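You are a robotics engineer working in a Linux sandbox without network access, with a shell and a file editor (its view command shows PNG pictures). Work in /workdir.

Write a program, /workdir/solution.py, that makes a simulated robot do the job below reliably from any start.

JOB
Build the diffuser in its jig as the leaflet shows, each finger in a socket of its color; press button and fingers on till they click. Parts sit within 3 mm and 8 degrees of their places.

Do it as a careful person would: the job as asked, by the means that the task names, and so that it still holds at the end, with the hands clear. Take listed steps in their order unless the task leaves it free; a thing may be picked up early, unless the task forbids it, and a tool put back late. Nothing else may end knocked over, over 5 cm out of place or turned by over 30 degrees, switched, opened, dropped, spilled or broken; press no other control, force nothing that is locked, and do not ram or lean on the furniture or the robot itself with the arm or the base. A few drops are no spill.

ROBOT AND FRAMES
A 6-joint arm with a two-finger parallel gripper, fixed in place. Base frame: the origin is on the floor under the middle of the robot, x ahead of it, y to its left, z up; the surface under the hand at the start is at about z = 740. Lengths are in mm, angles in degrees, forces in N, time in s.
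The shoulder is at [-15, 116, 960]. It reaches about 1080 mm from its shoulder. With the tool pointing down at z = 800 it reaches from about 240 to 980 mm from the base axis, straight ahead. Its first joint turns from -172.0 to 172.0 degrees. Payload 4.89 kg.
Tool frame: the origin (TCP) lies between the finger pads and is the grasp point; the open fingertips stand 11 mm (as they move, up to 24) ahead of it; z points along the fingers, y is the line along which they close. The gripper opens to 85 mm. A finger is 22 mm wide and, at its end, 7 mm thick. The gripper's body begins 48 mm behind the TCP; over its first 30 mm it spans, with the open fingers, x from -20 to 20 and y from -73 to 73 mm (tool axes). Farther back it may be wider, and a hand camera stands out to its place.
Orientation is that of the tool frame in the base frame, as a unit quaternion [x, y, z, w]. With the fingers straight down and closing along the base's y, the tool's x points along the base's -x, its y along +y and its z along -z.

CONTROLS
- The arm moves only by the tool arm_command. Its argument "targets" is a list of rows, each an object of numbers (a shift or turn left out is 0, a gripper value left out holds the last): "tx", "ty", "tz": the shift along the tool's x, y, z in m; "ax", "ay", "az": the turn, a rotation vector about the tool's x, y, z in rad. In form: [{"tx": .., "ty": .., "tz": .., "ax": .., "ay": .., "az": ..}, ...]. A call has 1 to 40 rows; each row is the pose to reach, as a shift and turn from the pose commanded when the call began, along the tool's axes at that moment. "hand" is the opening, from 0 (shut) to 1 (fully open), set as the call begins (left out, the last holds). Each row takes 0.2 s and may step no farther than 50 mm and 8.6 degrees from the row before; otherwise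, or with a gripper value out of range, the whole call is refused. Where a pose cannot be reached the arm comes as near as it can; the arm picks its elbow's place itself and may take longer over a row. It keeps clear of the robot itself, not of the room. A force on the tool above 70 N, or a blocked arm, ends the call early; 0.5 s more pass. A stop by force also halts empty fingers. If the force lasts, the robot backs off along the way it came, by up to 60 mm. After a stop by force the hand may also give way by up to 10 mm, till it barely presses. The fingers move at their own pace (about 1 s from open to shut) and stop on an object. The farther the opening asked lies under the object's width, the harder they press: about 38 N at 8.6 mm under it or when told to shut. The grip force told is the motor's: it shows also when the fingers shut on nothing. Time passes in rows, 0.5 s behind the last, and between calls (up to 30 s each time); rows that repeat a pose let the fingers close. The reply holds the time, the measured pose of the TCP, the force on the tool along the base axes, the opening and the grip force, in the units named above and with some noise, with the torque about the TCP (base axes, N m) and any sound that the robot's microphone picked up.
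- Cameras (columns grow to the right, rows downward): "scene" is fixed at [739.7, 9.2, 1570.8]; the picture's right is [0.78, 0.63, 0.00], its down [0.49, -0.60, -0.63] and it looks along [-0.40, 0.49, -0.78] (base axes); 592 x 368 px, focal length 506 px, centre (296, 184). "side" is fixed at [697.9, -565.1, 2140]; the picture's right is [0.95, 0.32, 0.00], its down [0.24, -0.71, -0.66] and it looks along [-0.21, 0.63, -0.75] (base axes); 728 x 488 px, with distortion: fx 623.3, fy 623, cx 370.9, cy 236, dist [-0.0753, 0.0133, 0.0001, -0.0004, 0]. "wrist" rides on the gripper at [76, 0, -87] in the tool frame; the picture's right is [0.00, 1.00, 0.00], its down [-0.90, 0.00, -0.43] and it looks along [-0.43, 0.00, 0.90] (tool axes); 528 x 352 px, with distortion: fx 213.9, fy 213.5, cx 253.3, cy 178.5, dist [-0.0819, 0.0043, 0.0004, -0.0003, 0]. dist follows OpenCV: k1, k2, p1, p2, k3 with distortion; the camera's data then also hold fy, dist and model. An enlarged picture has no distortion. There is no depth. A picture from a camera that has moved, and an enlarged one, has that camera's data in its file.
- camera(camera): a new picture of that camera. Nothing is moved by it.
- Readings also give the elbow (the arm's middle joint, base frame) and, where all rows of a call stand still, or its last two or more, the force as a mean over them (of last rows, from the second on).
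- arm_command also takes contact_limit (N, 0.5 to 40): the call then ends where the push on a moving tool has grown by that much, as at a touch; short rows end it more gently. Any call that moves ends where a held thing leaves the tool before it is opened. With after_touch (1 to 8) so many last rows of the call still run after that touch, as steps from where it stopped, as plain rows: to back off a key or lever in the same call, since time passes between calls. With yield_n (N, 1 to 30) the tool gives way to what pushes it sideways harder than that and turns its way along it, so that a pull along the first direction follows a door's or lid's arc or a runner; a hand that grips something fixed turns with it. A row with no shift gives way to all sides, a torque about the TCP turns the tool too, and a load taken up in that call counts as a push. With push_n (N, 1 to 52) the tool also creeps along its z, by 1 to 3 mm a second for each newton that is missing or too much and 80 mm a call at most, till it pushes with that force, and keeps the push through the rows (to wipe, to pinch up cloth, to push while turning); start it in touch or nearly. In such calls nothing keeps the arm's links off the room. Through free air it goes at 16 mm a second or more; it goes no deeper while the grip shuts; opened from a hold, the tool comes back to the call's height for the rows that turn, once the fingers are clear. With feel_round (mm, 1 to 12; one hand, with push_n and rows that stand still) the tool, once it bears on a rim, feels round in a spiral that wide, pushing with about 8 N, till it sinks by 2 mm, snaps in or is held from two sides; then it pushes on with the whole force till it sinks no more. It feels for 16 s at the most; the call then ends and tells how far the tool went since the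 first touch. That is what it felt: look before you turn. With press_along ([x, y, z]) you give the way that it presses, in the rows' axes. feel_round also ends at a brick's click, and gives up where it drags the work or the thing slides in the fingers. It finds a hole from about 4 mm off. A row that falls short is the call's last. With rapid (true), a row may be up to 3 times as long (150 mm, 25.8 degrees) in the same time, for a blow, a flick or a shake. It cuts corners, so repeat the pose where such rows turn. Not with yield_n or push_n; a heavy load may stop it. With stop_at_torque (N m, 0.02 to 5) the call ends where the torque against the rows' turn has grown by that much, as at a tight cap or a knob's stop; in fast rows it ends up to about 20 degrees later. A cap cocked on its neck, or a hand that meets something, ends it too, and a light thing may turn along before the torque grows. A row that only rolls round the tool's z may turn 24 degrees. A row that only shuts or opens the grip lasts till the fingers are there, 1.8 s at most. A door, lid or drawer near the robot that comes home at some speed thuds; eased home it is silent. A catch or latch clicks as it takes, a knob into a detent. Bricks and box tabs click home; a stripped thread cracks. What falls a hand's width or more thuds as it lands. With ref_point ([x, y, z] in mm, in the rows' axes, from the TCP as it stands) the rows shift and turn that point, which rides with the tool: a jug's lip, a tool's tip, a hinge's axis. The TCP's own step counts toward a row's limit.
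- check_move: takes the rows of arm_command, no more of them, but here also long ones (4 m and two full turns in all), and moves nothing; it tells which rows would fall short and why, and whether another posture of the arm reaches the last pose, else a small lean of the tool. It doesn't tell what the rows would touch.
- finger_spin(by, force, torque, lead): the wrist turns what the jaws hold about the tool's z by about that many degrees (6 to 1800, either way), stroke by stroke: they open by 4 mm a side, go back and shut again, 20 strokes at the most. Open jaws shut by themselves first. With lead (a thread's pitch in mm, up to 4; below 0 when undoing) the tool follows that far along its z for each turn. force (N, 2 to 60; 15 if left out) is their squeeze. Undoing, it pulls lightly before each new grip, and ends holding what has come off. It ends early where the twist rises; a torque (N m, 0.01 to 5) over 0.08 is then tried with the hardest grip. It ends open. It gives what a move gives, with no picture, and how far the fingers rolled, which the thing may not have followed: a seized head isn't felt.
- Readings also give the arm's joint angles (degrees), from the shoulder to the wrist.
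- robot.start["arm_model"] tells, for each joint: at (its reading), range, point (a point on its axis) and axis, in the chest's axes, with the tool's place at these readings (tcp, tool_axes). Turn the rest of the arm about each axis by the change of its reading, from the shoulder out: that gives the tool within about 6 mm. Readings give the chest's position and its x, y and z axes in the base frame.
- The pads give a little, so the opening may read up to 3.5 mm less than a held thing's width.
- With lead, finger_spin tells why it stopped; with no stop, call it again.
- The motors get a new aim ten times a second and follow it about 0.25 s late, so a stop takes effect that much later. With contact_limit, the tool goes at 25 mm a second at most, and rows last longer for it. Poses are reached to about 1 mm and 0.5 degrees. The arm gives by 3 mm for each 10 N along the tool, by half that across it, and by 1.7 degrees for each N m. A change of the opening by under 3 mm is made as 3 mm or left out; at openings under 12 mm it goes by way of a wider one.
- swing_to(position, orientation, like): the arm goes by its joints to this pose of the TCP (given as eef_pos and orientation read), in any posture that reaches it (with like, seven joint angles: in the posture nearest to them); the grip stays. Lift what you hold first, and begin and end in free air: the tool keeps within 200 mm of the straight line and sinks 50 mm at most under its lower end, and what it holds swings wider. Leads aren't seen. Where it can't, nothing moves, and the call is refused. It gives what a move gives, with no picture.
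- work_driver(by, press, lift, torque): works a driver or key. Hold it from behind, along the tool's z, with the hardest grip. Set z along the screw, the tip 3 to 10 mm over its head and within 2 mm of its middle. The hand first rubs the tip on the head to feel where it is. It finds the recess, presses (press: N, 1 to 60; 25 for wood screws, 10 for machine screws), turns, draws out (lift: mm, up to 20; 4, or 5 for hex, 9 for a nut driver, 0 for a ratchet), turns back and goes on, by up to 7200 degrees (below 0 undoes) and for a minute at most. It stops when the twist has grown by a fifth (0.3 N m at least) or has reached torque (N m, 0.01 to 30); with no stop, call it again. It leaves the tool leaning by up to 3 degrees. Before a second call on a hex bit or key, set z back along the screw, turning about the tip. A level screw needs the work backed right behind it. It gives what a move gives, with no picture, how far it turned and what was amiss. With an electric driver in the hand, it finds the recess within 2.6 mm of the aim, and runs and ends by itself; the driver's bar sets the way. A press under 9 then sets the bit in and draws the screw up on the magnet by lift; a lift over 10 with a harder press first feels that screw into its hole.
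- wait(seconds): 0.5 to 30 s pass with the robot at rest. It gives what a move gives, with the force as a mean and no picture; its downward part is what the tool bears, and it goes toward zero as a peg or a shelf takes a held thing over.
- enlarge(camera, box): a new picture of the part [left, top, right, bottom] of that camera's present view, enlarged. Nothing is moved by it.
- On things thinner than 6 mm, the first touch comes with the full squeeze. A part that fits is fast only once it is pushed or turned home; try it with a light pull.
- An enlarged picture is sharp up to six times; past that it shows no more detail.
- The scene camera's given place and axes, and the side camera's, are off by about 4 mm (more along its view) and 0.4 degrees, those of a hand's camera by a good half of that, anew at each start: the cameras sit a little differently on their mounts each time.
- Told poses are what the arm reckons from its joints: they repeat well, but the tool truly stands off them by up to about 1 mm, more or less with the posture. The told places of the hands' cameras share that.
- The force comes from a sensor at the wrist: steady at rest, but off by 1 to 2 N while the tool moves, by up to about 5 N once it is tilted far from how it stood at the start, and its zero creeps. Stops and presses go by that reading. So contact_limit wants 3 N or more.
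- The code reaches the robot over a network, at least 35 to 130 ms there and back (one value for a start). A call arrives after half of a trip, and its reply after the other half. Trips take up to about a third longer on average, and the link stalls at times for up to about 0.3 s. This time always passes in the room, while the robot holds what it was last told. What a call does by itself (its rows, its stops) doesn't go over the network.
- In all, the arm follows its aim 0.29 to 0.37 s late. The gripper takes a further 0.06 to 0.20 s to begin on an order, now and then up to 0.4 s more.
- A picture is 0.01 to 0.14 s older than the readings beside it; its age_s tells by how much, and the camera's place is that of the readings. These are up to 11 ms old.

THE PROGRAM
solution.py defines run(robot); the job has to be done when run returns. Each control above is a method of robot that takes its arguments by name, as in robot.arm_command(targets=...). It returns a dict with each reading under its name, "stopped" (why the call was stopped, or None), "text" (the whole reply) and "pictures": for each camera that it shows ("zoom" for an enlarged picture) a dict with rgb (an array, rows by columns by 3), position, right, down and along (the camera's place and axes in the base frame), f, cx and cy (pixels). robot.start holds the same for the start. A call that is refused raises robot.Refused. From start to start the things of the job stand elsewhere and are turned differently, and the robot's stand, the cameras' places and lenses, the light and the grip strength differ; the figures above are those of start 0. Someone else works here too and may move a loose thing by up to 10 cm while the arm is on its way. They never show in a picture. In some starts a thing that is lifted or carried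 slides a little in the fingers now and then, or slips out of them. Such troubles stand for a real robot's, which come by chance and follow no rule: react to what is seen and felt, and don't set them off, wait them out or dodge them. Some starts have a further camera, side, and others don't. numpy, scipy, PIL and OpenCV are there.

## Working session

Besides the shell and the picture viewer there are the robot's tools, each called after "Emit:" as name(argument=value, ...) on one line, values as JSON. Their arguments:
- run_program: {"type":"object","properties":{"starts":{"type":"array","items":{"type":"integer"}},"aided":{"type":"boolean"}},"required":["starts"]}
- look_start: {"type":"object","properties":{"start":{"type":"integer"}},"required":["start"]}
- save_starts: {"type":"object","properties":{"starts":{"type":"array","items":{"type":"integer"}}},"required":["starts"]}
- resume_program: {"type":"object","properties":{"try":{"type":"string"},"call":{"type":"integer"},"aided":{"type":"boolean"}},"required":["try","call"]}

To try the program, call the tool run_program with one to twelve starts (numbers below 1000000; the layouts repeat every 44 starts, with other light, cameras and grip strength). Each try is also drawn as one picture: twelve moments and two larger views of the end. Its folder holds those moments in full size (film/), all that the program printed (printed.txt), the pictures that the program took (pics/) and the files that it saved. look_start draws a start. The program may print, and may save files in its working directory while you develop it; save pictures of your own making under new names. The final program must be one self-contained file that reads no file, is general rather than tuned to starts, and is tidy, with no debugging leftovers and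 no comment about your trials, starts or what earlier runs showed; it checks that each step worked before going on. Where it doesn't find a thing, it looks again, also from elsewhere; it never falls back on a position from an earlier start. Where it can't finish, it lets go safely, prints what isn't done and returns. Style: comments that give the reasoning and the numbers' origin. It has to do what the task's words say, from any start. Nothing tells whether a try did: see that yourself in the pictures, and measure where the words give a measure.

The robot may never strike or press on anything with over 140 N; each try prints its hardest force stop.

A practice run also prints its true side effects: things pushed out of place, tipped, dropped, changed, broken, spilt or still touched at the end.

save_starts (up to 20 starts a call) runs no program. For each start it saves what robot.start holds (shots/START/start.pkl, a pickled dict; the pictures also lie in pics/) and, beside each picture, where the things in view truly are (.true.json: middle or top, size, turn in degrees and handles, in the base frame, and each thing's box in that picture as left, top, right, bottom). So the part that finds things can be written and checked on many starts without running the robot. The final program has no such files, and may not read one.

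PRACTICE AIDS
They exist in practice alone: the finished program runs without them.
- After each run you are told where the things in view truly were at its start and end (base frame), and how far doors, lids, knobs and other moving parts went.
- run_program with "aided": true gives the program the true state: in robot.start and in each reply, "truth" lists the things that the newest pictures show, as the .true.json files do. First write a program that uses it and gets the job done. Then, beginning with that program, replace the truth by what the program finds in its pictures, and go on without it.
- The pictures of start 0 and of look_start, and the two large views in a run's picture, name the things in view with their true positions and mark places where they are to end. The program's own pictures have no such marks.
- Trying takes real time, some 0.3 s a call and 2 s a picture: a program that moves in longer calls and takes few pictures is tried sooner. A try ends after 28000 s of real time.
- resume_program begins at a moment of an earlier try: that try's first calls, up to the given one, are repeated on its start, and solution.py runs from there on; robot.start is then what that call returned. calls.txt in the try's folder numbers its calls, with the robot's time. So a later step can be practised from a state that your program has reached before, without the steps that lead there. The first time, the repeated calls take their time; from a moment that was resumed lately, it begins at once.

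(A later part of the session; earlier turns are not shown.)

```bash
cd /workdir/dev/src; cat 50_planner.py
```

```text
# ------------------------------------------------------------ planning poses

WRIST_RADIUS = 68.0
# Room that is ample, that will just do, and that is kept while travelling fast.
AMPLE, SCANT, TRAVEL = 7.0, 2.5, 14.0
# A TCP this high over the bench takes any part over the built diffuser.
CRUISE = 180.0
HOVER = 14.0        # free height under pads or part before a careful descent
RELEASE = 7.0       # the pads give by up to 3.5 mm, so this much more frees a part
# The lean for taking a lying finger; the other 50 degrees are swung out at the rack.
# More would bring the camera down on the bench.
UPEND = -40.0
ROLL = 15.0         # how far a finger can be rolled under a pad of 22 mm and stay well under it


@dataclass(eq=False)
class Grip:
    """A tool pose at a part, the opening to come with, and the widths it may close to."""
    pose: Pose
    opening: float
    widths: list
    shifting: bool = False      # good only for laying the part elsewhere
    swing: float = 0.0          # how much more the hand leans when it lays the part there
    tight: bool = False         # with hardly any room
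    hover: Pose = None          # where the hand comes from and goes back to
    stroke: np.ndarray = None   # for no grip, but a touch from above: the way the hand then goes


def off_floor(pads):
    """The pads work 1 mm over a floor on purpose, so only what stands beside them counts."""
    return np.maximum(pads, [-np.inf, -np.inf, pads[:, 2].min() + AMPLE / 2])


class Planner:
    """Chooses poses and routes that are in reach and clear of everything known."""

    def __init__(self, linkage, bench):
        self.linkage, self.bench = linkage, bench
        self.tried = []         # grips that have failed since the last good one

    def pose(self, point, yaw, tilt=0.0):
        """With the yaw unwrapped into the last joint's range."""
        home = self.linkage.homeward(point)
        return Pose(np.array(point, float), home + wrap(yaw - home), tilt)

    # -- room

    def margin(self, pose, opening, load=None, ignore=None):
        """The room round hand, wrist and load (in tool coordinates); -inf if out of reach."""
        wrist = self.linkage.wrist(pose)
        if wrist is None:
            return -np.inf
        pads, rest = (pose.place(points) for points in hand_points(round(opening)))
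        points = [rest, off_floor(pads)]
        if load is not None:
            points.append(pose.place(solid_points(load)))
        return min(self.bench.room(np.concatenate(points), ignore), rest[:, 2].min() - self.bench.table + AMPLE / 2,
                   self.bench.room(wrist, ignore) - WRIST_RADIUS, wrist[:, 2].min() - self.bench.table - WRIST_RADIUS)

    def raised(self, pose, z):
        """pose lifted to z. Reach shrinks with height, so it is drawn in where it has to be."""
        inward = level(self.linkage.base - pose.p, 0)
        for pull in range(0, 61, 6):
            lifted = pose.at(level(pose.p, max(pose.p[2], z)) + pull * inward / norm(inward))
            if self.linkage.wrist(lifted) is not None:
                break
        return lifted

    def way_up(self, pose, hover):
        yield pose
        yield from pose.line_to(hover, 15)
        yield from hover.line_to(self.raised(hover, self.bench.table + CRUISE), 20)

    def way_margin(self, poses, opening, needed, load=None, ignore=None):
        """The least room at any of the poses; it ends early where that is under what is needed."""
        least = np.inf
        for pose in poses:
            least = min(least, self.margin(pose, opening, load, ignore))
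            if least < needed:
                break
        return least

    def working_margin(self, pose, opening, needed, ignore=None):
        """The room at a pose and on the way up from it."""
        return self.way_margin(self.way_up(pose, pose.shifted(45 * UP)), opening, needed, ignore=ignore)

    @staticmethod
    def choose(options, margin_of, least=SCANT, ample=AMPLE):
        """The first option with ample room, else the roomiest that will do, else None."""
        best = None
        for option in options:
            margin = margin_of(option, least)
            if margin >= ample:
                return option
            if margin >= least:
                best, least = option, margin + 0.5
        return best

    def route(self, start, goal, opening, load=None):
        """Corners of the lowest clear way: up, across and down, else by way of easier reach."""
        def inward(pose):
            """Nearer the robot, upright, and well off the last joint's stops."""
            spoke, home = level(pose.p - self.linkage.base, 0), self.linkage.homeward(pose.p)
            return Pose(pose.p - spoke * max(0.0, 1 - 700 / norm(spoke)), np.clip(pose.yaw, home - 140, home + 140))

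        def can_lift(pose, lifted):     # every pose was chosen with room straight above it
            return norm((lifted.p - pose.p)[:2]) < 1 or self.way_margin(pose.line_to(lifted, 15), opening, 0, load) > 0

        for detour in (False, True):
            for height in self.bench.table + np.arange(60, 331, 30):
                first, last = self.raised(start, height), self.raised(goal, height)
                corners = [first] + [inward(first), inward(last)] * detour + [last]
                across = [pose for a, b in zip([first] + corners, corners) for pose in a.line_to(b, 20, 6)]
                if (self.way_margin(across[::-1], opening, TRAVEL, load) >= TRAVEL
                        and can_lift(start, first) and can_lift(goal, last)):
                    return corners + [goal]
        return None

    # -- looking

    def gaze(self, target, distance, yaw, tilt=0.0, aim=0.15):
        """The pose that has target before the camera; aim 0.15 is the middle of its free view."""
        in_view = CAMERA_AT + distance * np.array([-aim, 0, 1]) / np.hypot(aim, 1)
        return self.pose(target - self.pose(target, yaw, tilt).R @ in_view, yaw, tilt)

    def lookout(self, target, distance, radius, opening, yaw, load=None, other_eye=None):
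        """A pose to see a patch from as steeply as may be, past the jig, with little turning from yaw.

        For depth, the line of sight is kept 25 degrees or more from that of the other eye.
        """
        patch = target + lathe([(0, radius)])[::6]
        options = []
        for turned, tilt, farther in itertools.product(range(-165, 166, 15), range(-40, 31, 10), (0, 40)):
            pose = self.gaze(target, distance + farther, yaw + turned, tilt)
            eye = pose.place(CAMERA_AT)
            if other_eye is None or angle_between(eye - target, other_eye - target) > 25:
                options.append((300 * self.bench.hidden_share(eye, patch) + max(angle_between(eye - target, UP), 9)
                                + 0.3 * abs(tilt) + 0.1 * abs(pose.yaw - yaw) + 0.2 * farther, pose))
        return next((pose for _, pose in sorted(options, key=lambda option: option[0])
                     if self.margin(pose, opening, load) >= TRAVEL and self.working_margin(pose, opening, 0) > 0), None)

    # -- gripping

    def upright_grips(self, part):
        """Round the hub of a standing part, with the pads' middle line crossing its axis."""
        width, low, middle = HUB[part.kind]
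        for tilt in (0, -7, 7, -14, 14, -24, 24):
            ahead = (low + tip_drop(width, tilt) - middle) / np.cos(np.radians(tilt))
            for turned in sorted(range(-165, 166, 15), key=abs):
                pose = self.pose(part.p, self.linkage.homeward(part.p) + turned, tilt)
                yield Grip(pose.at(part.place(middle * UP) - ahead * pose.R[:, 2]), width + 11, [width])

    def floor_pose(self, point, floor, yaw, tilt, width=14):
        """Closed to width, the pads' low corner is 1 mm over the floor, and point in the middle of what they cover."""
        sine, cosine = abs(np.sin(np.radians(tilt))), np.cos(np.radians(tilt))
        rise = point[2] - floor - 1
        inset = min(PAD_HALF, rise / max(2 * sine, 1e-6))
        on_pad = np.array([-np.sign(tilt) * (PAD_HALF - inset), 0, tip_lead(width) - (rise - inset * sine) / cosine])
        pose = self.pose(point, yaw, tilt)
        return pose.at(point - pose.R @ on_pad)

    def upending_grips(self, part):
        """Leaning over the top end, for a quarter turn. The pads' foremost corner ends 15 mm under their middle.

        That leaves 5 mm of a finger's peg free, and is about level with a button's underside.
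        A button on its dome may be taken from any side, and comes to lie.
        """
        if part.kind in FINGERS:
            pose = self.floor_pose(part.place(13 * UP), floor_under(part), bearing(part.axis),
                                   UPEND - 0.4 * FINGER_DIP[part.kind])
            return [Grip(pose, opening, [14]) for opening in (25, 21)]
        floor, width = solid_points(part)[:, 2].min(), 2 * BUTTON_RADIUS
        around = self.linkage.homeward(part.p) + np.array(sorted(range(-165, 166, 15), key=abs))
        return [Grip(self.floor_pose(level(part.middle, floor + BUTTON_RADIUS) + 5 * heading(yaw), floor, yaw, UPEND),
                     width + 11, [width], shifting=True, swing=90.0)
                for yaw in (around if abs(part.axis[2]) > 0.5 else [bearing(part.axis)])]

    def shifting_grips(self, part, askews, tilts, shifts):
        """On a finger or button in any pose. Taken askew it turns into line; at 90 degrees it is held by its ends."""
        points, (bottom, top, width) = solid_points(part), extents(part.kind)
        floors = [floor for floor in self.bench.table + np.array([0, RACK_TOP, FACE_HOME])
                  if 4 < part.middle[2] - floor < 25]
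        ends, widths = part.place(np.outer((bottom, top), UP)), [width - 4, width, top - bottom]
        for askew, tilt, side, (shift, spare), floor in itertools.product(askews, tilts, (0, 180), shifts, floors):
            yaw = bearing(part.axis) + side + askew
            # The pads have to be over the part. A leaning one has only its corner that low.
            extent = np.ptp(ends @ heading(yaw)) / 2
            if abs(shift) <= (max(extent, PAD_HALF - 5) if abs(tilt) < 20 else 0 if askew else extent):
                low = level(part.middle, max(ends[:, 2].min() - 1, floor + 3.5))     # both ends need cover
                pose = self.floor_pose(low + shift * heading(yaw), floor, yaw, tilt, widths[1 + (abs(askew) > 80)])
                yield Grip(pose, np.ptp(points @ heading(yaw + 90)) + spare, widths, shifting=True)

    def rolling_touches(self, finger, behind):
        """Shut fingertips on the thick end, so far behind its crest, to roll a finger into more room."""
        def room_after(way):
            return self.bench.room(solid_points(finger) + ROLL * way, finger)

        way = max((heading(bearing(finger.axis) + side) for side in (90, -90)), key=room_after)
        if room_after(way) > room_after(0) + ROLL / 4:
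            crest = level(finger.place(6 * UP), self.bench.table + 2 * FINGER_RADIUS + tip_lead(0))
            for turned in (0, 180):     # the finger goes half as far as the hand
                yield Grip(self.pose(crest - behind * way, bearing(way) + turned), 0, [], shifting=True,
                           stroke=(ROLL + 2 * behind) * way)

    def approaches(self, grips, part):
        """Each grip from straight above; beside the bowl, which overhangs, also from aslant."""
        top = solid_points(part)[:, 2].max()
        for grip in grips:
            pose = grip.pose
            if any(norm(pose.p - old.p) < 4 and norm(pose.R - old.R).max() < 0.15 for old in self.tried):
                continue
            rise = top + HOVER - (pose.p[2] - tip_drop(14, pose.tilt))
            yield replace(grip, hover=pose.shifted(rise * UP))
            if pose.tilt and norm((part.p - self.bench.bowl.p)[:2]) < 110:
                back = np.sign(pose.tilt) * np.tan(np.radians(max(abs(pose.tilt), 35))) * heading(pose.yaw)
                yield replace(grip, hover=pose.shifted(rise * (UP - back)))

    def grip_margin(self, part, grip, needed):
        """The hand's room, in and out. The part only has to come free; it may brush what it lay against."""
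        margin = self.way_margin(self.way_up(grip.pose, grip.hover), grip.opening, needed, ignore=part)
        if margin < needed:
            return margin
        if grip.stroke is not None:
            return min(margin, self.working_margin(grip.pose.shifted(grip.stroke), 0, needed, part))
        if self.bench.room(off_floor(grip.pose.place(jaw_points(grip.opening))), part) < 0:
            return -np.inf      # something else would come between the pads
        load = solid_points(part.seen_from(grip.pose))
        at_rest, *lifted = (self.bench.room(pose.place(load), part) for pose in self.way_up(grip.pose, grip.hover))
        return margin if min(lifted) > min(at_rest, 0) - 2 else -np.inf

    def choose_grip(self, part):
        """The most useful grip that there is room for, or None. Each kind has its least room."""
        kinds = [(self.upright_grips(part), SCANT)] * bool(part.upright)
        lying_flat = part.kind in FINGERS and lies_flat(part)
        toppled = part.kind == "button" and not part.upright
        if part.kind in FINGERS or toppled:
            if lying_flat or toppled:
                kinds.append((self.upending_grips(part), 5.0))
            tilts, shifts = (0, -6, 6, -13, 13, -22, 22, -32, 32), ((0, 10), (0, 7), (6, 7), (-6, 7))
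            kinds.append((self.shifting_grips(part, (0, 90, 18, -18, 35, -35), tilts, shifts), SCANT))
            if lying_flat and abs(floor_under(part) - self.bench.table) < 3:
                kinds += [(self.rolling_touches(part, behind), SCANT) for behind in (ROLL / 2, 0)]
            # In a tight corner: more lean and less to spare; then any angle; at last by one end only.
            usual, odd = (0, 90, 15, -15, 30, -30), (83, -83, 45, -45, 60, -60, 72, -72)
            for askews, shifts in ((usual, (0, 6, -6, 12, -12)), (odd, (0, 6, -6, 12, -12)), (usual, (17, -17))):
                kinds.append((self.shifting_grips(part, askews, tilts + (-42, 42, 52), [(s, 5) for s in shifts]), 0.5))
        for grips, least in kinds:
            if grip := self.choose(self.approaches(grips, part), partial(self.grip_margin, part), least):
                return replace(grip, tight=least < SCANT)
        return None

    def first_to_move(self, part):
        """The part itself, unless it is hemmed in and a loose neighbour is easier to get at."""
        def hardship(thing):
            grip = self.choose_grip(thing)
            return grip is None, bool(grip and grip.tight)

        near = [other for other in self.bench.loose if other is not part and distance_to(other, part.middle) < 50]
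        return min([part] + near, key=hardship) if near else part

    # -- placing

    def holding(self, held, point, yaw, tilt):
        """The pose that brings a held part's origin to point."""
        pose = self.pose(point, yaw, tilt)
        return pose.at(point - pose.R @ held.p)

    def free_spots(self, part):
        """Open places on the bench before the jig, the most central first."""
        spots = [self.bench.station.place(np.array([x, y, 0.0])) for x in range(-160, 161, 40)
                 for y in range(-130, -331, -40)]
        need = 40 + SOLIDS[part.kind][0][3]
        return sorted((spot for spot in spots if self.bench.room(spot[None] + 5 * UP) > need),
                      key=lambda spot: norm(spot - self.bench.station.place(np.array([0, -210.0, 0]))))


def upright_tilt(held):
    """The hand's tilt at which a held part stands upright."""
    return float(np.degrees(np.arctan2(held.axis[0], -held.axis[2])))


def between_pads(held, width):
    """A part as the closing pads leave it: centred, and a finger in line with them."""
    bottom, top, across = extents(held.kind)
    if abs(held.axis[1]) > 0.5 and abs(width - (top - bottom)) < abs(width - across):     # held by its ends
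        return held
    axis = held.axis * [1, 0, 1] / np.hypot(held.axis[0], held.axis[2])
    side = np.array([0.0, 1.0, 0.0])
    R = held.R if held.kind == "plate" else np.c_[np.cross(side, axis), side, axis]
    return Thing(held.kind, held.middle * [1, 0, 1] - MIDDLE[held.kind] * R[:, 2], R)
```

```bash
cd /workdir/dev/src; cat 70_worker.py
```

```text
# ------------------------------------------------ moving, looking, handling

# How far a held part's pose may have changed, along and about its own axes. The pads fix y.
# It slides downward between them, which in a hand that swings may be along x as well.
HELD_UPRIGHT, HELD_LEANING = (0.5, 0.3, 4, 0.3, 3, 0.1), (2.5, 0.3, 3, 0.3, 4, 0.1)
HELD_PLATE = (1.5, 1.5, 3, 4, 4, 4)
TOUCH = 5.0         # N; the moving force reading is off by up to 2
# Places in the station's frame from which the bench is searched: all round the jig; then
# in between and farther out, under the bowl between the jig's legs, and on the bowl.
SURVEY = [(0, 115, 0), (150, 50, 0), (150, -190, 0), (-110, -190, 0), (-130, 50, 0)]
NOOKS = [(0, -300, 0), (0, -110, 0), (-170, -60, 0), (-80, 120, 0), (80, 120, 0), (280, -40, 0), (280, -280, 0),
         (140, -350, 0), (-190, -330, 0), (-380, -300, 0), (290, 100, 0),
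         (50, -50, 0), (50, 50, 0), (-50, 50, 0), (-50, -50, 0), (0, 0, FACE_HOME)]


class Worker:
    """The basic skills. Each raises Setback where it did not work."""

    def __init__(self, robot):
        self.robot = robot
        self.arm = Arm(robot)
        self.eyes = Eyes(robot, self.arm)
        self.bench = self.planner = None
        self.held = None        # the part in the hand, in tool coordinates
        self.grip = None        # how it was taken
        self.lost_at = None     # where to look first for a part that went astray

    # -- moving

    def travel(self, goal):
        if goal is None:
            raise Setback("no pose with enough room")
        corners = self.planner.route(self.arm.pose, goal, self.arm.opening, self.held)
        if corners is None:
            raise Setback("no clear way there")
        poses, last = [], self.arm.pose
        for corner in corners:
            if norm(corner.p - last.p) + abs(corner.yaw - last.yaw) + abs(corner.tilt - last.tilt) > 0.5:
                # The arm lags by 0.3 s, so it waits at each corner rather than cut it.
                poses += last.line_to(corner, 35 if self.held else 45) + [corner] * 2
                last = corner
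        arrived = self.arm.send(poses + [goal])
        self.check_grip()
        if not arrived:
            raise Setback("the arm did not get where it was sent")

    def check_grip(self):
        if self.held and self.arm.width < self.arm.opening - 4:
            lost, self.held = self.held.carried_by(self.arm.tool), None
            self.lost_at = level(lost.p, self.bench.floor_at(lost.p))
            self.arm.set_hand(self.arm.opening)     # until it opens, the robot stops every move
            self.arm.slide(self.arm.pose.p + HOVER * UP)
            raise Setback(f"the {NAMES[lost.kind]} slipped out of the hand")

    # -- looking

    def find_station(self):
        """Finds the rack in the first pictures, or else by a look round from above."""
        views = [View(self.robot.start["pictures"][name], white=self.eyes.white)
                 for name in ("wrist", "scene", "side") if name in self.robot.start["pictures"]]
        for view in itertools.chain(views, self.look_round()):
            rack = spot_rack(view, NOMINAL_TABLE, self.arm.linkage.base)
            if rack and self.calibrate(rack):
                return
        raise GiveUp("the station was not found")

    def look_round(self):
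        base = self.arm.linkage.base
        first = bearing(self.arm.p - base)
        self.arm.slide(level(self.arm.p, NOMINAL_TABLE + 340), 45)
        for turned in (0, 25, 50, 25, 0, -25, -50):
            point = level(base + 560 * heading(first + turned), NOMINAL_TABLE + 340)
            goal = Pose(point, self.arm.linkage.homeward(point))
            self.arm.send(self.arm.pose.line_to(goal) + [goal] * 2)
            yield self.eyes.whole()

    def calibrate(self, rack):
        """Looks at the rack from three sides, near and far, and aslant for the depth."""
        self.bench = Bench(rack)
        self.planner = Planner(self.arm.linkage, self.bench)
        home, sightings = self.arm.linkage.homeward(rack.p), []
        for turned, tilt, distance in ((0, 0, 300), (90, 0, 300), (90, 0, 185), (90, -25, 220),
                                       (0, -30, 220), (0, 0, 190), (-90, 0, 185), (-90, 0, 300)):
            pose = self.planner.gaze(rack.p + RACK_TOP * UP, distance, home + turned, tilt)
            if not self.planner.route(self.arm.pose, pose, self.arm.opening):
                continue
            self.travel(pose)
            view = self.eyes.patch(rack.p + RACK_TOP * UP, 80 if sightings else 125)
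            if not sightings:
                rack = spot_rack(view, rack.p[2], self.arm.linkage.base)
                if rack is None:
                    return False
                self.eyes.balance(view, rack)
            sightings.append((view, self.eyes.sight_holes(view, rack)))
        if sum(len(sighted) >= 3 for _, sighted in sightings) < 5:
            return False
        rack, miss = self.eyes.calibrate(sightings, rack)
        self.bench = self.planner.bench = Bench(rack)
        return miss < 0.6

    def look_at(self, target, distance, radius, yaw=None, other_eye=None):
        yaw = self.arm.pose.yaw if yaw is None else yaw
        self.travel(self.planner.lookout(target, distance, radius, self.arm.opening, yaw, self.held, other_eye))

    def find_leaflet(self):
        behind = self.bench.station.place(np.array([0.0, LEAFLET_FOOT, 0.0]))
        self.look_at(behind, 340, 20, self.arm.linkage.homeward(behind))
        self.bench.find_leaflet(self.eyes.patch(self.bench.station.place(np.array([0.0, 185.0, 0.0])), 165))

    def look_into_bowl(self, yaw=None):
        """Brings what is known of the jig up to date. Gives the picture."""
        bench, kind = self.bench, self.bench.next_kind()
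        self.look_at(bench.bowl.p + RIM_TOP * UP, 190, 50, yaw)
        view = self.eyes.close_up(Thing("plate", bench.bowl.p + RIM_TOP * UP, np.eye(3)))
        bench.update_jig(view)
        if kind in ON_POST and not bench.known(kind):
            bench.add(bench.spot_on_post(view, kind))
        return view

    def scan(self, centre, radius):
        """Brings the list of loose parts up to date round a point."""
        self.bench.update(self.eyes.patch(centre, radius), centre, 1.3 * radius)

    def survey(self, place):
        """A wide look round a place. One that cannot be got at is left to the looks beside it."""
        with contextlib.suppress(Setback):
            if self.bench.on_jig(place):
                self.look_into_bowl()
            else:
                self.look_at(place, 340, 20, self.arm.linkage.homeward(place))
                self.scan(place, 210)

    def search(self, kind):
        """Looks from place to place till all parts of a kind are accounted for."""
        bench, near, self.lost_at = self.bench, self.lost_at, None
        places = list(bench.station.place(np.array(SURVEY + NOOKS)))
        if near is not None:
            places = sorted([near] + places, key=lambda place: norm((place - near)[:2]))
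        for place in places:
            self.survey(place)
            if len(bench.known(kind)) >= bench.missing(kind):
                return
        if not bench.known(kind):
            raise Setback(f"no {NAMES[kind]} was found")

    def locate(self, kind, effort=lambda part: 0):
        """A fresh, exact pose of a loose part; someone may have moved it since it was last seen."""
        bench = self.bench
        for _ in range(6):
            if self.lost_at is not None or not bench.known(kind):
                self.search(kind)
            target = min(bench.known(kind), key=effort).middle
            if bench.on_jig(target):
                self.look_into_bowl()
            else:
                self.look_at(level(target, bench.table), 250, 50 if kind == "plate" else 24)
                self.scan(level(target, bench.table), 130)
            part = min(bench.known(kind), key=lambda part: norm(part.middle - target), default=None)
            exact = part and norm((part.middle - target)[:2]) < 25 and self.measure(part)
            if exact:
                return exact
        raise Setback(f"no {NAMES[kind]} was recognised from close by")

    def measure(self, part):
        """The exact pose of a loose part that is before the camera, or None if it is no such part."""
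        bench, view = self.bench, self.eyes.close_up(part, 12)
        exact, enough = best_rest_pose(view, part), 0.6
        if part.kind in FINGERS and (exact.match < 0.85 or not bench.rests_plainly(exact)):
            exact = self.study(part, view, exact)
            enough = 0.3 if bench.socket_under(exact) else 0.5      # its own socket's ring takes half its outline
        bench.loose.remove(part)
        if exact.match < enough:
            bench.mirages.append(part)
            return None
        bench.loose.append(exact)
        return exact

    def study(self, rough, view, plain):
        """A finger's pose from two sides, for one that may lean on something; plain is the one view's answer."""
        self.look_at(rough.middle, 200, 15, other_eye=view.p)
        others = [solid_points(part) for part in self.bench.known(rough.kind) if part is not rough]
        views = [picture.without(others + self.bench.colours_on_jig([rough.kind]), 1.5)
                 for picture in (view, self.eyes.close_up(rough, 20))]
        plain = track(views, plain, resting_freedom(plain))
        free = [track(views, guess, FREE) for guess in [plain] + fingers_from_silhouettes(views, rough)]
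        # A freer fit always matches a little better.
        return max([plain] + free, key=lambda fit: fit.match + 0.1 * (fit is plain))

    def has_moved(self, part):
        """A last look before a grip. Where the jig hides the part, the touch has to tell."""
        if self.bench.hidden_share(self.arm.tool.place(CAMERA_AT), solid_points(part)) > 0.4:
            return False
        there = track([self.eyes.close_up(part)], part, resting_freedom(part), (2.0, 1.0, 0.8))
        # Seen aslant, a finger with one end on a sheet of card seems up to 4 mm off.
        return there.match < 0.35 or norm(there.middle - part.middle) > 4.5

    def see_in_hand(self):
        """Measures how the part sits in the fingers now."""
        tool = self.arm.tool
        expected = self.held.carried_by(tool)
        view = self.eyes.close_up(expected)
        swung = abs(self.arm.pose.tilt - self.grip.pose.tilt) > 20
        freedom = HELD_PLATE if expected.kind == "plate" else HELD_LEANING if swung else HELD_UPRIGHT
        near, far = (track([view], expected, freedom, spans) for spans in ((1.5, 0.8, 0.6), (6, 3, 1.5, 0.8, 0.6)))
        seen = far if far.match > near.match + 0.1 else near
        if seen.match < 0.3:        # one that has slid up behind the pads keeps the fingers as far apart as before
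            raise Setback(f"the {NAMES[expected.kind]} is not seen between the pads")
        # A small change is as likely the picture's error as a real one.
        if seen.match > 0.5 and (norm(seen.p - expected.p) > 1.0 or angle_between(seen.axis, expected.axis) > 3):
            self.held = seen.seen_from(tool)

    # -- handling

    def take(self, part):
        """True if the part is now in the hand and fit to go on; False if more room had to be made first."""
        first = self.planner.first_to_move(part)
        target = part if first is part else self.locate(first.kind, lambda other: norm(other.middle - first.middle))
        grip = self.planner.choose_grip(target)
        if grip is None:
            self.planner.tried.clear()
            raise Setback(f"there is no room to take the {NAMES[target.kind]}")
        self.planner.tried.append(grip.pose)
        self.arm.set_hand(grip.opening)
        self.travel(grip.hover)
        if grip.stroke is not None:
            self.roll(grip)
        else:
            self.pick(target, grip)
            if grip.shifting or target is not part:
                self.set_aside()
        return self.held is not None

    def roll(self, touch):
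        """Bears on a lying finger and draws the hand across it. 1.5 mm past the touch is about 5 N more."""
        arm = self.arm
        if arm.feel(touch.pose.p - 4 * UP, TOUCH, 2) and arm.p[2] < touch.pose.p[2] + 3:
            arm.slide(arm.pose.p - 1.5 * UP)
            arm.slide(arm.pose.p + touch.stroke, 3)
        arm.slide(level(arm.pose.p, touch.hover.p[2]), 4)

    def pick(self, part, grip):
        arm = self.arm
        if self.has_moved(part):
            raise Setback(f"the {NAMES[part.kind]} is no longer where it was")
        # The pads may come down on a sheet of card beside the part; they still reach under its middle then.
        if arm.feel(grip.pose.p, TOUCH) and arm.p[2] > grip.pose.p[2] + 3.5:
            arm.slide(grip.hover.p)
            raise Setback(f"the hand touched something on its way to the {NAMES[part.kind]}")
        arm.centre_on(grip.pose.p)
        arm.set_hand(0)
        if not any(-4 < arm.width - width < 2.5 for width in grip.widths):      # on nothing, or wedged askew
            arm.set_hand(grip.opening)
            arm.slide(grip.hover.p)
            raise Setback(f"the fingers did not close on the {NAMES[part.kind]}")
        self.bench.loose.remove(part)
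        self.planner.tried.clear()
        self.held, self.grip = between_pads(part.seen_from(arm.tool), arm.width), grip
        arm.slide(grip.hover.p, 8)
        self.check_grip()

    def let_go(self, rise):
        """Opens just enough to come free, and draws straight up."""
        self.held = None
        self.arm.set_hand(self.arm.opening + RELEASE)
        self.arm.slide(self.arm.pose.p + rise * UP)

    def set_aside(self):
        """Puts the held part down in the open; one that will not stand, so that it can be upended."""
        planner, table, tilt = self.planner, self.bench.table, self.grip.pose.tilt + self.grip.swing
        hanging = self.held.carried_by(Pose(np.zeros(3), 0.0, tilt))
        height = max(-solid_points(hanging)[:, 2].min(), tip_drop(14, tilt))
        lies = not hanging.upright

        def laid(pose):
            part = self.held.carried_by(pose)
            if lies and part.kind in FINGERS:
                return lying_finger(part.kind, part.p, bearing(part.axis), table)
            return replace(part, p=part.p + (table - solid_points(part)[:, 2].min()) * UP)

        def margin(pose, needed):
            room = planner.working_margin(pose, self.arm.opening + RELEASE, needed)
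            if not lies or room < needed:
                return room
            again = planner.upending_grips(laid(pose))[0]       # it may roll a little, so this is given 6 mm to spare
            return min(room, planner.working_margin(again.pose, again.opening, needed + 6) - 6)

        poses = (planner.pose(level(spot, table + height), self.arm.pose.yaw + turned, tilt)
                 for spot in planner.free_spots(self.held) for turned in sorted(range(-180, 180, 20), key=abs))
        # With its top toward the robot it is easiest to upend.
        pose = planner.choose((pose for pose in poses if not lies
                               or abs(wrap(bearing(laid(pose).axis) - self.arm.linkage.homeward(pose.p))) < 50), margin)
        if pose is None:
            raise GiveUp("there is no free place on the bench")
        self.travel(pose.shifted(22 * UP))
        self.arm.feel(pose.p - 6 * UP, TOUCH - 1, 3)
        self.check_grip()
        self.bench.loose.append(laid(pose))
        self.let_go(45)
```

```bash
cd /workdir/dev/src; cat 80_job.py; cat ../wrap.py; cat ../drop2.py; cat ../chk.py; cat ../load.py
```

```text
# ------------------------------------------------------------------ the job

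PRESS = 26.0        # N; button and fingers click home at under 20
# Where to try next if a part meets the rim of its hole, in the hand's axes: along the pads
# first, since they fix the other direction. The chamfers take in 1.5 mm to each side.
NUDGES = [(0, 0), (2, 0), (-2, 0), (0, 2), (0, -2), (4, 0), (-4, 0)]
# A peg that stops this far under the rim is in its hole; the chamfer alone gives 1.5 mm.
PEG_IN = 2.8


class Job(Worker):
    """The leaflet's steps."""

    def build(self):
        self.persist(self.find_station)
        self.persist(self.find_leaflet)
        for place in self.bench.station.place(np.array(SURVEY)):
            self.survey(place)
        self.persist(self.look_into_bowl)
        while kind := self.bench.next_kind():
            self.persist(self.fit_finger if kind in FINGERS else self.fit_on_post, kind)
            print(f"{NAMES[kind]} fitted")
        self.persist(self.inspect)

    def persist(self, step, *arguments):
        for _ in range(10):
            try:
                self.put_back()
                return step(*arguments)
            except Setback as setback:
                print(f"trying again: {setback}")
                if self.bench:
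                    self.bench.mirages.clear()      # what was passed over gets a second look
        raise GiveUp("a step failed ten times")

    def put_back(self):
        """Frees the hand: a finger that was taken upright goes into the rack, all else on the bench."""
        if self.held and self.held.kind in FINGERS and not self.grip.shifting and abs(upright_tilt(self.held)) < 20:
            with contextlib.suppress(Setback):
                self.stand_in_rack()
        if self.held:
            self.set_aside()

    def withdraw(self):
        self.put_back()
        front = self.bench.station.place(np.array([0.0, -230.0, 280.0]))
        self.travel(self.planner.pose(front, self.arm.pose.yaw))

    def undone(self):
        """The names of the parts that are not fitted."""
        return [NAMES[kind] for kind in ORDER for _ in range(self.bench.missing(kind) if self.bench else 1)]

    # -- mating

    def mate(self, point, yaws, entry, depth, aside=None):
        """Lowers the held part, upright, toward point till it is so deep in its mate.

        yaws gives the hand's possible headings. The rim is met entry mm over point. A part
        may have slid in the pads unseen, so after a miss the height of the rim is felt on
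        the bare top, aside from the hole.
        """
        def plan():
            poses = (self.planner.holding(self.held, point, yaw, upright_tilt(self.held)) for yaw in yaws())
            pose = self.planner.choose(poses, lambda pose, needed: self.planner.working_margin(
                pose.shifted(PEG * UP), self.arm.opening + RELEASE, needed, self.bench.bowl if entry > 30 else None))
            if pose is None:
                raise Setback(f"there is no room to fit the {NAMES[self.held.kind]}")
            return pose

        # From 30 mm up the camera sees a finger clear of its socket's ring, which has the same colour.
        self.travel(plan().shifted((entry + 30) * UP))
        self.see_in_hand()
        pose = plan()
        if angle_between(self.held.carried_by(pose).axis, UP) > 5:
            raise Setback(f"the {NAMES[self.held.kind]} has turned in the fingers")
        shifts = [along * heading(pose.yaw) + across * heading(pose.yaw + 90) for along, across in NUDGES]
        if aside is not None:
            shifts[1:1] = [aside, shifts[0]]
        rim = pose.p[2] + entry
        clear = rim + PEG
        for shift in shifts:
            stop = self.touch_down(pose.shifted(shift), clear)
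            if shift is aside:
                rim = stop
            elif stop < rim - depth:
                return
            clear = max(rim, stop) + PEG + 3        # the peg may have been all the way in
            self.arm.slide(level(self.arm.pose.p, clear))
        self.arm.slide(self.arm.pose.p + HOVER * UP)
        raise Setback(f"the {NAMES[self.held.kind]} did not go in")

    def touch_down(self, aim, height):
        """From a height over aim down to a light touch. Gives the height of the stop."""
        arm, ready = self.arm, aim.at(level(aim.p, height))
        arm.send(arm.pose.line_to(ready, 8) + [ready] * 2)
        arm.centre_on(aim.p)
        self.check_grip()
        arm.feel(level(arm.pose.p, aim.p[2] - 10), TOUCH, 2)
        self.check_grip()
        return arm.p[2]

    def press(self):
        """Presses on in steps of about 5 N till it clicks, and takes the load off again."""
        arm, start = self.arm, self.arm.pose.p
        for depth in np.arange(2.5, 23, 2.5):
            if arm.clicked or arm.force[2] > PRESS:
                break
            arm.slide(start - depth * UP, 1.3)
            self.check_grip()
        arm.slide(level(start, arm.p[2]), 3)

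    def press_home(self, home):
        """Presses on a part's top with the shut fingertips, where the pads' friction was not enough."""
        arm, top = self.arm, home.place((SOLIDS[home.kind][-1][1] + tip_lead(0)) * UP)
        arm.set_hand(0)
        yaws = self.yaws_near_home(bearing(home.p - self.bench.bowl.p) + np.arange(0, 360, 90))
        self.bench.loose = [part for part in self.bench.loose if norm(part.p - home.p) > 10]
        pose = self.planner.choose((self.planner.pose(top, yaw) for yaw in yaws),
                                   lambda pose, needed: self.planner.working_margin(pose, 0, needed))
        self.travel(pose and pose.shifted(30 * UP))
        arm.clicked = False
        if abs(self.touch_down(pose, top[2] + HOVER) - top[2]) < 5:
            self.press()
        is_down = abs(arm.p[2] - top[2]) < 3.5
        arm.slide(arm.pose.p + 30 * UP)
        if not (arm.clicked or is_down):
            raise Setback(f"the {NAMES[home.kind]} does not click home")

    def true_up(self):
        """Turns the plate back to its heading by the finger that has just clicked in.

        The bowl turns easily in the jig, so every finger can leave it a degree or two off.
        """
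        arm, centre = self.arm, self.bench.fitted("plate")[0].p
        spoke = self.held.carried_by(arm.tool).p - centre
        error = np.clip(wrap(bearing(spoke) - bearing(self.bench.home("plate").R[:, 0]), 60), -12, 12)
        if abs(error) > 1.5:
            goal = Pose(centre + turn(-error * UP) @ (arm.pose.p - centre), arm.pose.yaw - error, arm.pose.tilt)
            arm.send(arm.pose.line_to(goal, 1) + [goal] * 2)

    def yaws_near_home(self, angles):
        home = self.arm.linkage.homeward(self.bench.bowl.p)
        return sorted(angles, key=lambda angle: abs(wrap(angle - home)))

    # -- checking

    def confirm(self, home):
        """Counts a part as fitted only once it is seen at its place."""
        self.bench.built.append(home)       # the hand has to keep off it already
        try:
            view = self.look_into_bowl()
            if home.kind in FINGERS:
                there = socket_filled(view, self.bench.built[-1])
            else:
                seen = track([view], home, ON_POST[home.kind])
                there = seen.match > 0.4 and sits_at(seen, home)
            if not there:
                raise Setback(f"the {NAMES[home.kind]} is not at its place")
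        except Setback:
            self.lost_at = self.bench.built.pop().p
            raise

    def inspect(self):
        view, bench = self.look_into_bowl(), self.bench
        whole = all(socket_filled(view, bench.socket(index)) for index in range(6))
        if not (whole and sits_at(bench.fitted("plate")[0], bench.home("plate"))):
            raise GiveUp("the finished diffuser does not look like the leaflet's")

    # -- the steps

    def fit_on_post(self, kind):
        """Baffle, plate and button are all taken by the hub and lowered over the post."""
        part, arm = self.locate(kind), self.arm
        home, entry = self.bench.home(kind), POST_TOP - SEAT[kind]

        def yaws():
            if kind != "plate":
                return self.yaws_near_home(arm.linkage.homeward(home.p) + np.arange(0, 360, 30))
            first = arm.pose.yaw + bearing(home.R[:, 0]) - bearing(self.held.carried_by(arm.pose).R[:, 0])
            return self.yaws_near_home(first + np.arange(0, 360, 120))

        arm.clicked = False
        if sits_at(part, home):
            self.bench.loose.remove(part)
        else:
            if not self.take(part):
                raise Setback(f"the {NAMES[kind]} first had to be freed or turned over")
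            self.mate(home.p, yaws, entry, max(entry - 10, 4))
            if kind == "button":
                self.press()
            self.let_go(entry + 20)
        self.lost_at = home.p
        if kind == "button" and not arm.clicked:
            self.press_home(home)
        self.lost_at = None
        self.confirm(home)

    def fit_finger(self, colour):
        """Takes a finger through as many stages as it needs: into the open, the rack, a socket."""
        def effort(finger):
            """One that is on the plate or the rack is in the others' way."""
            grip = self.planner.choose_grip(finger)
            return grip is None, -self.bench.floor_at(finger.middle), bool(grip and grip.shifting)

        for _ in range(8):
            finger = self.locate(colour, effort)
            if socket := self.bench.socket_under(finger):
                self.press_home(socket)
                return self.confirm(socket)
            if self.take(finger):
                if abs(upright_tilt(self.held)) <= 3:
                    return self.plug_in()
                self.stand_in_rack()
        raise Setback("the finger would not stand in the rack")

    def stand_in_rack(self):
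        """A leaning pad's corner meets the rack first; the finger drops the last 3 mm by itself."""
        bench, planner, colour, tilt = self.bench, self.planner, self.held.kind, upright_tilt(self.held)
        holes = [hole for hole in bench.holes
                 if all(distance_to(part, hole) > 30 for part in bench.loose if part.middle[2] > hole[2])]
        options = ((hole, self.arm.pose.yaw + turned)
                   for turned in sorted(range(-180, 180, 15), key=abs) for hole in holes)
        best = planner.choose(options, lambda option, needed: planner.working_margin(
            planner.holding(self.held, option[0] + 14 * UP, option[1], tilt), self.arm.opening + RELEASE, needed),
            SCANT + 6, AMPLE + 6)
        if best is None:
            raise Setback("there is no room at the rack")
        hole, yaw = best
        inward = level(bench.rack.p - hole, 0)
        self.mate(hole, lambda: [yaw], PEG, PEG_IN, 14 * inward / norm(inward))
        bench.loose.append(Thing(colour, hole, np.eye(3)))
        self.let_go(45)

    def plug_in(self):
        """The pads close along the circle of sockets, where they pass between the neighbours."""
        bench, arm, colour = self.bench, self.arm, self.held.kind

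        def next_socket():
            """Where something lies on the plate, the socket farthest from it."""
            socket = max(bench.open_sockets(colour),
                         key=lambda socket: min([50] + [distance_to(part, socket.p) for part in bench.loose]))
            outward = bearing(socket.p - bench.bowl.p)
            return socket, outward, self.yaws_near_home([outward, outward + 180])

        self.look_into_bowl(self.planner.pose(bench.bowl.p, next_socket()[2][0]).yaw)
        socket, outward, yaws = next_socket()
        arm.clicked = False
        self.mate(socket.p, lambda: yaws, PEG, PEG_IN, 10 * heading(outward))
        self.press()
        if arm.clicked:
            self.true_up()
        self.let_go(45)
        self.lost_at = socket.p
        if not arm.clicked:
            self.press_home(socket)
        self.lost_at = None
        self.confirm(socket)


def run(robot):
    job = Job(robot)
    try:
        job.build()
    except (Setback, GiveUp, robot.Refused) as reason:
        print(f"Stopped: {reason}. Not fitted: {', '.join(job.undone()) or 'nothing'}.")
    try:
        if job.bench:
            job.withdraw()
    except (Setback, GiveUp, robot.Refused) as reason:
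        print(f"Could not withdraw: {reason}.")


# ---- development logging only
import pickle, builtins, traceback
np.set_printoptions(suppress=True, precision=2, linewidth=250)
_LOG = open('log.txt', 'w'); _S = {'n': 0, 'truth': [], 'job': None, 'pic': None}
def _log(*a):
    j = _S['job']; builtins.print(f"[{_S['n']:3d} {j.arm.reading['time'] if j else 0:6.1f}]", *a, file=_LOG, flush=True)
def print(*a):
    _log('PRINT', *a)
    if not str(a[0]).endswith('fitted'): builtins.print(_S['n'], *a)
class _Robot:
    def __init__(s, r): s.r = r; s.start = r.start; s.Refused = r.Refused
    def __getattr__(s, name):
        def call(**kw):
            r = getattr(s.r, name)(**kw); _S['n'] += 1
            if r.get('pictures'):
                _S['truth'] = r.get('truth', []); pic = list(r['pictures'].values())[0]; j = _S['job']
                pickle.dump(dict(pic, position=pic['position'] - np.mean(j.eyes.offsets + [pic['position'] - j.arm.tool.place(CAMERA_AT)], 0), rgb=cv2.imencode('.png', np.asarray(pic['rgb']))[1], tool=(j.arm.tool.p, j.arm.tool.R), width=j.arm.width, held=j.held and (j.held.kind, j.held.p, j.held.R), mount=j.eyes.mount, white=j.eyes.white, truth=_S['truth']), open(f"p{_S['n']:03d}.pkl", 'wb'))
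            if name == 'arm_command':
                extra = [l[:110] for l in r['text'].splitlines() if l.split(':')[0] not in ('time', 'eef_pos', 'orientation', 'contact_force', 'mean force', 'moment', 'gripper_width', 'finger_force', 'joint angles', 'elbow', 'chest position', 'chest axes') and not l.startswith('joints allow')]
                extra = [e for e in extra if not e.startswith('stops so far')]
                if extra or len(kw) > 1 or _S.get('all'): _log('    .', {k: round(v, 2) for k, v in kw.items() if k != 'targets'}, r['eef_pos'], 'F', r['contact_force'], 'w', r['gripper_width'], r['finger_force'], [e.split(':')[0] if 'changed by' in e else e for e in extra])
            return r
        return call
def _fmt(x):
    if isinstance(x, Thing): return f"<{x.kind} {x.p} ax{x.axis} x{bearing(x.R[:,0]):.0f} m{x.match:.2f}>"
    if isinstance(x, Pose): return f"P({x.p} {x.yaw:.0f} {x.tilt:.1f})"
    if isinstance(x, Grip): return f"G({_fmt(x.pose)} open {x.opening:.0f} {'shift' if x.shifting else ''} {'TIGHT' if x.tight else ''} {x.stroke} way {(x.hover.p - x.pose.p).round()})"
    return '' if callable(x) or isinstance(x, View) else str(x)
_NAME = dict(NAMES, button='center button')
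def _truth(t):
    mid = t.place(UP * {'pink': 13.8, 'teal': 8.35, 'baffle': 12.5, 'plate': 11, 'button': 8.7, 'bowl': 56}[t.kind])
    c = [x for x in _S['truth'] if x['name'] == _NAME.get(t.kind, 'diffuser bowl')]
    if not c: return ''
    x = min(c, key=lambda x: norm(mid - x['centre'])); return f"true-own {(x['centre'] - mid).round(1)} tilt {x['tilt']} yaw {x['yaw']}"
def _wrap(cls, name, after=None):
    f = getattr(cls, name)
    def g(self, *a, **k):
        if not after: _log(name, *map(_fmt, a))
        r = f(self, *a, **k)
        if after: after(self, r, *a)
        return r
    setattr(cls, name, g)
for _n in ('take', 'roll', 'pick', 'set_aside', 'survey', 'let_go', 'search', 'study'): _wrap(Worker, _n)
for _n in ('fit_on_post', 'fit_finger', 'stand_in_rack', 'plug_in', 'press_home', 'true_up', 'touch_down'): _wrap(Job, _n)
_track = track
def track(views, guess, freedom, *a, **k):
    t = _track(views, guess, freedom, *a, **k)
    if guess.kind != 'hole': _log('  track', _fmt(t), 'd', guess.own(t.p).round(1), 'dax', (t.axis @ guess.R)[:2], _truth(t))
    return t
def _state(self, r, *a):
    b = self.bench; _log('  loose', [(p.kind, *b.station.own(p.middle)[:2].round().astype(int).tolist()) for p in b.loose])
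    pickle.dump(dict(args=a, rack=(b.rack.p, b.rack.R), bowl=b.bowl.p, foot=b.foot, loose=[(p.kind, p.p, p.R) for p in b.loose], built=[(p.kind, p.p, p.R) for p in b.built]), open(f"s{_S['n']:03d}.pkl", 'wb'))
_wrap(Worker, 'scan', _state)
_wrap(Bench, 'update_jig', lambda s, r, v: _state(_S['job'], r))
_wrap(Bench, 'find_leaflet', lambda s, r, v: _log('foot', s.foot))
_wrap(Eyes, 'calibrate', lambda s, r, *a: _log('calib', s.mount, _fmt(r[0]), r[1], s.white))
_wrap(Arm, 'centre_on', lambda s, r, p: _log('    centred', (s.p - p)[:2]))
_sf = socket_filled
def socket_filled(view, home):
    r = _sf(view, home); m = [float(np.nanmedian(tone(view.sample(view.project(home.place(lathe([(0, radius)])))[None]), home.kind))) for radius in (1.0, SOCKET_RING - 1)]
    _S.setdefault('sf', []).append(round(m[0] / m[1], 2))
    if r or m[0] / m[1] > .25: _log('  mouth/ring', round(m[0] / m[1], 2), r, _truth(home))
    return r
_roll = Worker.roll
def _roll2(self, g):
    _S['all'] = 1
    try: _roll(self, g)
    finally: _S['all'] = 0
Worker.roll = _roll2
_press = Job.press
def _press2(self):
    _S['all'] = 1
    try: _press(self)
    finally: _S['all'] = 0
Job.press = _press2
_init = Job.__init__
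def _init2(self, robot):
    _init(self, robot); _S['job'] = self
Job.__init__ = _init2
_run = run
def run(robot):
    try: _run(_Robot(robot))
    except Exception: builtins.print(traceback.format_exc()[-1200:])
    _log('ratios', sorted(_S.get('sf', [])))


# ---- development only: deliberate drops with a leaning hand; the job ends after STOP_AFTER
import random as _random
_travel = Worker.travel
_D = {'rng': None, 'n': {}}
def _travel2(self, goal):
    if _D['rng'] is None: _D['rng'] = _random.Random(int(np.asarray(self.robot.start['pictures']['wrist']['rgb']).sum()))
    rng = _D['rng']
    if self.held and goal is not None and self.held.kind in DROP_KINDS and _D['n'].get(self.held.kind, 0) < DROP_MAX and not self.grip.shifting:
        corners = self.planner.route(self.arm.pose, goal, self.arm.opening, self.held)
        poses, last = [], self.arm.pose
        for corner in corners:
            if norm(corner.p - last.p) + abs(corner.yaw - last.yaw) + abs(corner.tilt - last.tilt) > 0.5:
                poses += last.line_to(corner, 25) + [corner]; last = corner
        k = rng.randrange(min(3, len(poses) - 1), len(poses)); _D['n'][self.held.kind] = _D['n'].get(self.held.kind, 0) + 1
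        self.arm.send(poses[:k] + [poses[k - 1]]); self.check_grip()
        for _ in range(9):
            g = Pose(self.arm.pose.p + 10 * UP, self.arm.pose.yaw, rng.uniform(*DROP_TILT))
            if self.planner.way_margin(self.arm.pose.line_to(g), self.arm.opening, 5, self.held) > 5:
                self.arm.send(self.arm.pose.line_to(g) + [g]); break
        w = self.arm.opening; lost = self.held.carried_by(self.arm.tool)
        builtins.print(_S['n'], 'DROP', lost.kind, self.bench.station.own(lost.p).round(), 'tilt', round(angle_between(lost.axis, UP)))
        _log('DROP', lost.kind, self.bench.station.own(lost.p).round())
        self.arm.set_hand(w + 6); self.arm.set_hand(0); self.arm.opening = w; self.check_grip()
    return _travel(self, goal)
Worker.travel = _travel2
_take = Worker.take
def _take2(self, part):
    if not part.upright: builtins.print(_S['n'], 'toppled', part.kind, self.bench.station.own(part.middle).round(), round(angle_between(part.axis, UP)), 'm', round(part.match, 2))
    return _take(self, part)
Worker.take = _take2
def _build(self):
    self.persist(self.find_station); self.persist(self.find_leaflet)
    for place in self.bench.station.place(np.array(SURVEY)): self.survey(place)
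    self.persist(self.look_into_bowl)
    while self.bench.missing(STOP_AFTER):
        kind = self.bench.next_kind(); self.persist(self.fit_on_post, kind); print(f"{NAMES[kind]} fitted")
Job.build = _build

_persist = Job.persist
def _persist2(self, step, *a):
    lost = [0]
    def step2(*a):
        try: return step(*a)
        except Setback as s:
            lost[0] = lost[0] + 1 if str(s).startswith('no ') else 0
            if lost[0] >= 2: raise GiveUp('DEV ' + str(s))
            raise
    for _ in range(2):
        try: return _persist(self, step2, *a)
        except GiveUp as g:
            if 'ten times' not in str(g): raise
    raise GiveUp('twenty')
Job.persist = _persist2
import numpy as np
# start: bowl, baffle, plate(+yaw), button, 3 long, 3 short  (true end values as reported)
D={26:[(421,590),(420,590,809),(420,590,830,-45),(421,590,850),(459,580,842),(410,629,842),(392,562,842),(382,600,836),(448,618,836),(431,551,836)],
27:[(527,696),(527,696,809),(527,697,830,-45),(527,696,850),(499,668,842),(517,735,842),(566,687,842),(489,707,836),(538,658,836),(555,725,836)],
28:[(351,590),(350,590,809),(350,590,830,-46),(350,590,850),(340,628,842),(389,579,842),(321,562,842),(312,600,836),(360,551,836),(379,618,836)],
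29:[(492,590),(492,590,809),(492,589,830,-46),(491,590,850),(463,561,842),(482,628,842),(531,579,842),(502,551,836),(521,617,836),(454,600,836)],
30:[(562,590),(563,591,809),(562,591,830,76),(562,590,850),(601,581,842),(534,562,842),(551,629,842),(523,601,836),(590,619,836),(573,552,836)],
31:[(350,590),(351,590,809),(351,590,830,75),(350,590,850),(323,561,842),(390,580,842),(340,628,842),(379,618,836),(312,600,836),(361,551,836)],
32:[(421,661),(421,661,809),(421,661,830,-165),(421,661,850),(411,699,842),(393,632,842),(460,650,842),(449,689,836),(382,671,836),(432,622,836)],
33:[(421,590),(421,591,809),(421,590,830,-45),(421,590,850),(460,579,842),(393,562,842),(411,628,842),(432,551,836),(450,618,836),(383,600,836)],
34:[(456,555),(457,555,809),(457,554,830,75),(456,555,850),(495,544,842),(446,593,842),(428,526,842),(418,564,836),(485,582,836),(467,516,836)],
35:[(386,696),(386,696,809),(385,696,830,-44),(386,696,850),(358,667,842),(374,734,842),(424,686,842),(396,657,836),(346,705,836),(413,725,836)]}
for k,d in D.items():
    c=complex(*d[0]); e=[abs(complex(*p[:2])-c) for p in d[1:4]]
    for ps,a0 in ((d[4:7],-135),(d[7:],-75)):
        e+=[min(abs(complex(*p[:2])-c-40*np.exp(1j*np.radians(a0+120*j))) for j in range(3)) for p in ps]
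    print(k,'worst mm %.1f'%max(e),'plate turn',(d[2][3]+45+60)%120-60,[p[2] for p in d[1:]])
import glob
for _f in sorted(glob.glob('/workdir/dev/src/*.py'))+['/workdir/dev/dbg.py']: exec(compile(open(_f).read(),_f,'exec'))
import time
def truth_of(i):
    th={}
    for f in glob.glob(f'/workdir/shots/{i}/pics/*.true.json'):
        for t in json.load(open(f))['things']: th[(t['name'],tuple(t['centre']))]=t
    return list(th.values())
KIND={v:k for k,v in NAMES.items()}; KIND['center button']='button'
def true_thing(t):
    k=KIND[t['name']]; c=np.array(t['centre'],float)
    if k in FINGERS:
        mid=(FINGER_TOP[k]-8)/2
        if t['tilt']<30: return Thing(k,c-mid*UP,np.eye(3))
        a=t['yaw']+TIPOFF; return lying_finger(k,c-mid*heading(a),a,740.)
    return Thing(k,level(c,740),turn((t['yaw']+30)*UP))
TIPOFF=0
def bowl_of(th):
    for n,o in (('diffuser bowl',[0,0,0]),('lamp lens',[277,-97,0]),('red gift box lid flap',[6,333,0])):
        for t in th:
            if t['name']==n: return level(np.array(t['centre'])+o,740)
def scene(i,rng=None):
    s=pickle.load(open(f'/workdir/shots/{i}/start.pkl','rb')); th=truth_of(i); B=bowl_of(th)
    if B is None: B=level({4:(526,626),8:(526,555),9:(456,696),13:(562,590),16:(491,590)}[i],740)
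    R=turn(-45*UP); b=Bench(Thing('rack',B-R@JIG_FROM_RACK,R))
    for t in th:
        if t['name'] in KIND:
            t=dict(t)
            if rng is not None: t['yaw']=rng.uniform(0,360)
            b.loose.append(true_thing(t))
    return s,b,Planner(Linkage(s),b)
def build(b,n):
    b.built=[Thing(k,b.bowl.p+SEAT[k]*UP,turn(225*UP)) for k in ('baffle','plate','button')]
    b.built+=[Thing(socket_colour(k),b.built[1].place(socket_offset(k)+8*UP),np.eye(3)) for k in (0,2,4,1,3,5)[:n]]
def pic(run,n):
    d=pickle.load(open(glob.glob(f'/workdir/runs/{run:03d}_start*/p{n:03d}.pkl')[0] if isinstance(run,int) else f'/workdir/runs/{run}/p{n:03d}.pkl','rb')); d['rgb']=cv2.imdecode(d['rgb'],1)
    v=View(d,d['mount'],d['white']); v.tool=Thing('tool',*d['tool']); v.width=d['width']; v.truth=d['truth']; return v
def state(run,n=None):
    fs=sorted(glob.glob(f'/workdir/runs/{run}/s[0-9]*.pkl')); f=fs[-1] if n is None else [f for f in fs if int(f[-7:-4])<=n][-1]
    d=pickle.load(open(f,'rb')); b=Bench(Thing('rack',*d['rack'])); b.loose=[Thing(*x) for x in d['loose']]; b.built=[Thing(*x) for x in d.get('built',[])]; b.foot=d.get('foot',b.foot); b.bowl.p=d.get('bowl',b.bowl.p); return b
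def ortho(v,b,us,vs,h=0,step=1.):
    u,w=np.meshgrid(np.arange(*us,step),np.arange(vs[1],vs[0],-step)); P=b.station.place(np.stack([u,w,0*u+h],-1))
    return (np.nan_to_num(v.sample(v.project(P)))*200).clip(0,255).astype(np.uint8)
def raw(v,g=200): return (np.nan_to_num(v.rgb)*g).clip(0,255).astype(np.uint8)
```

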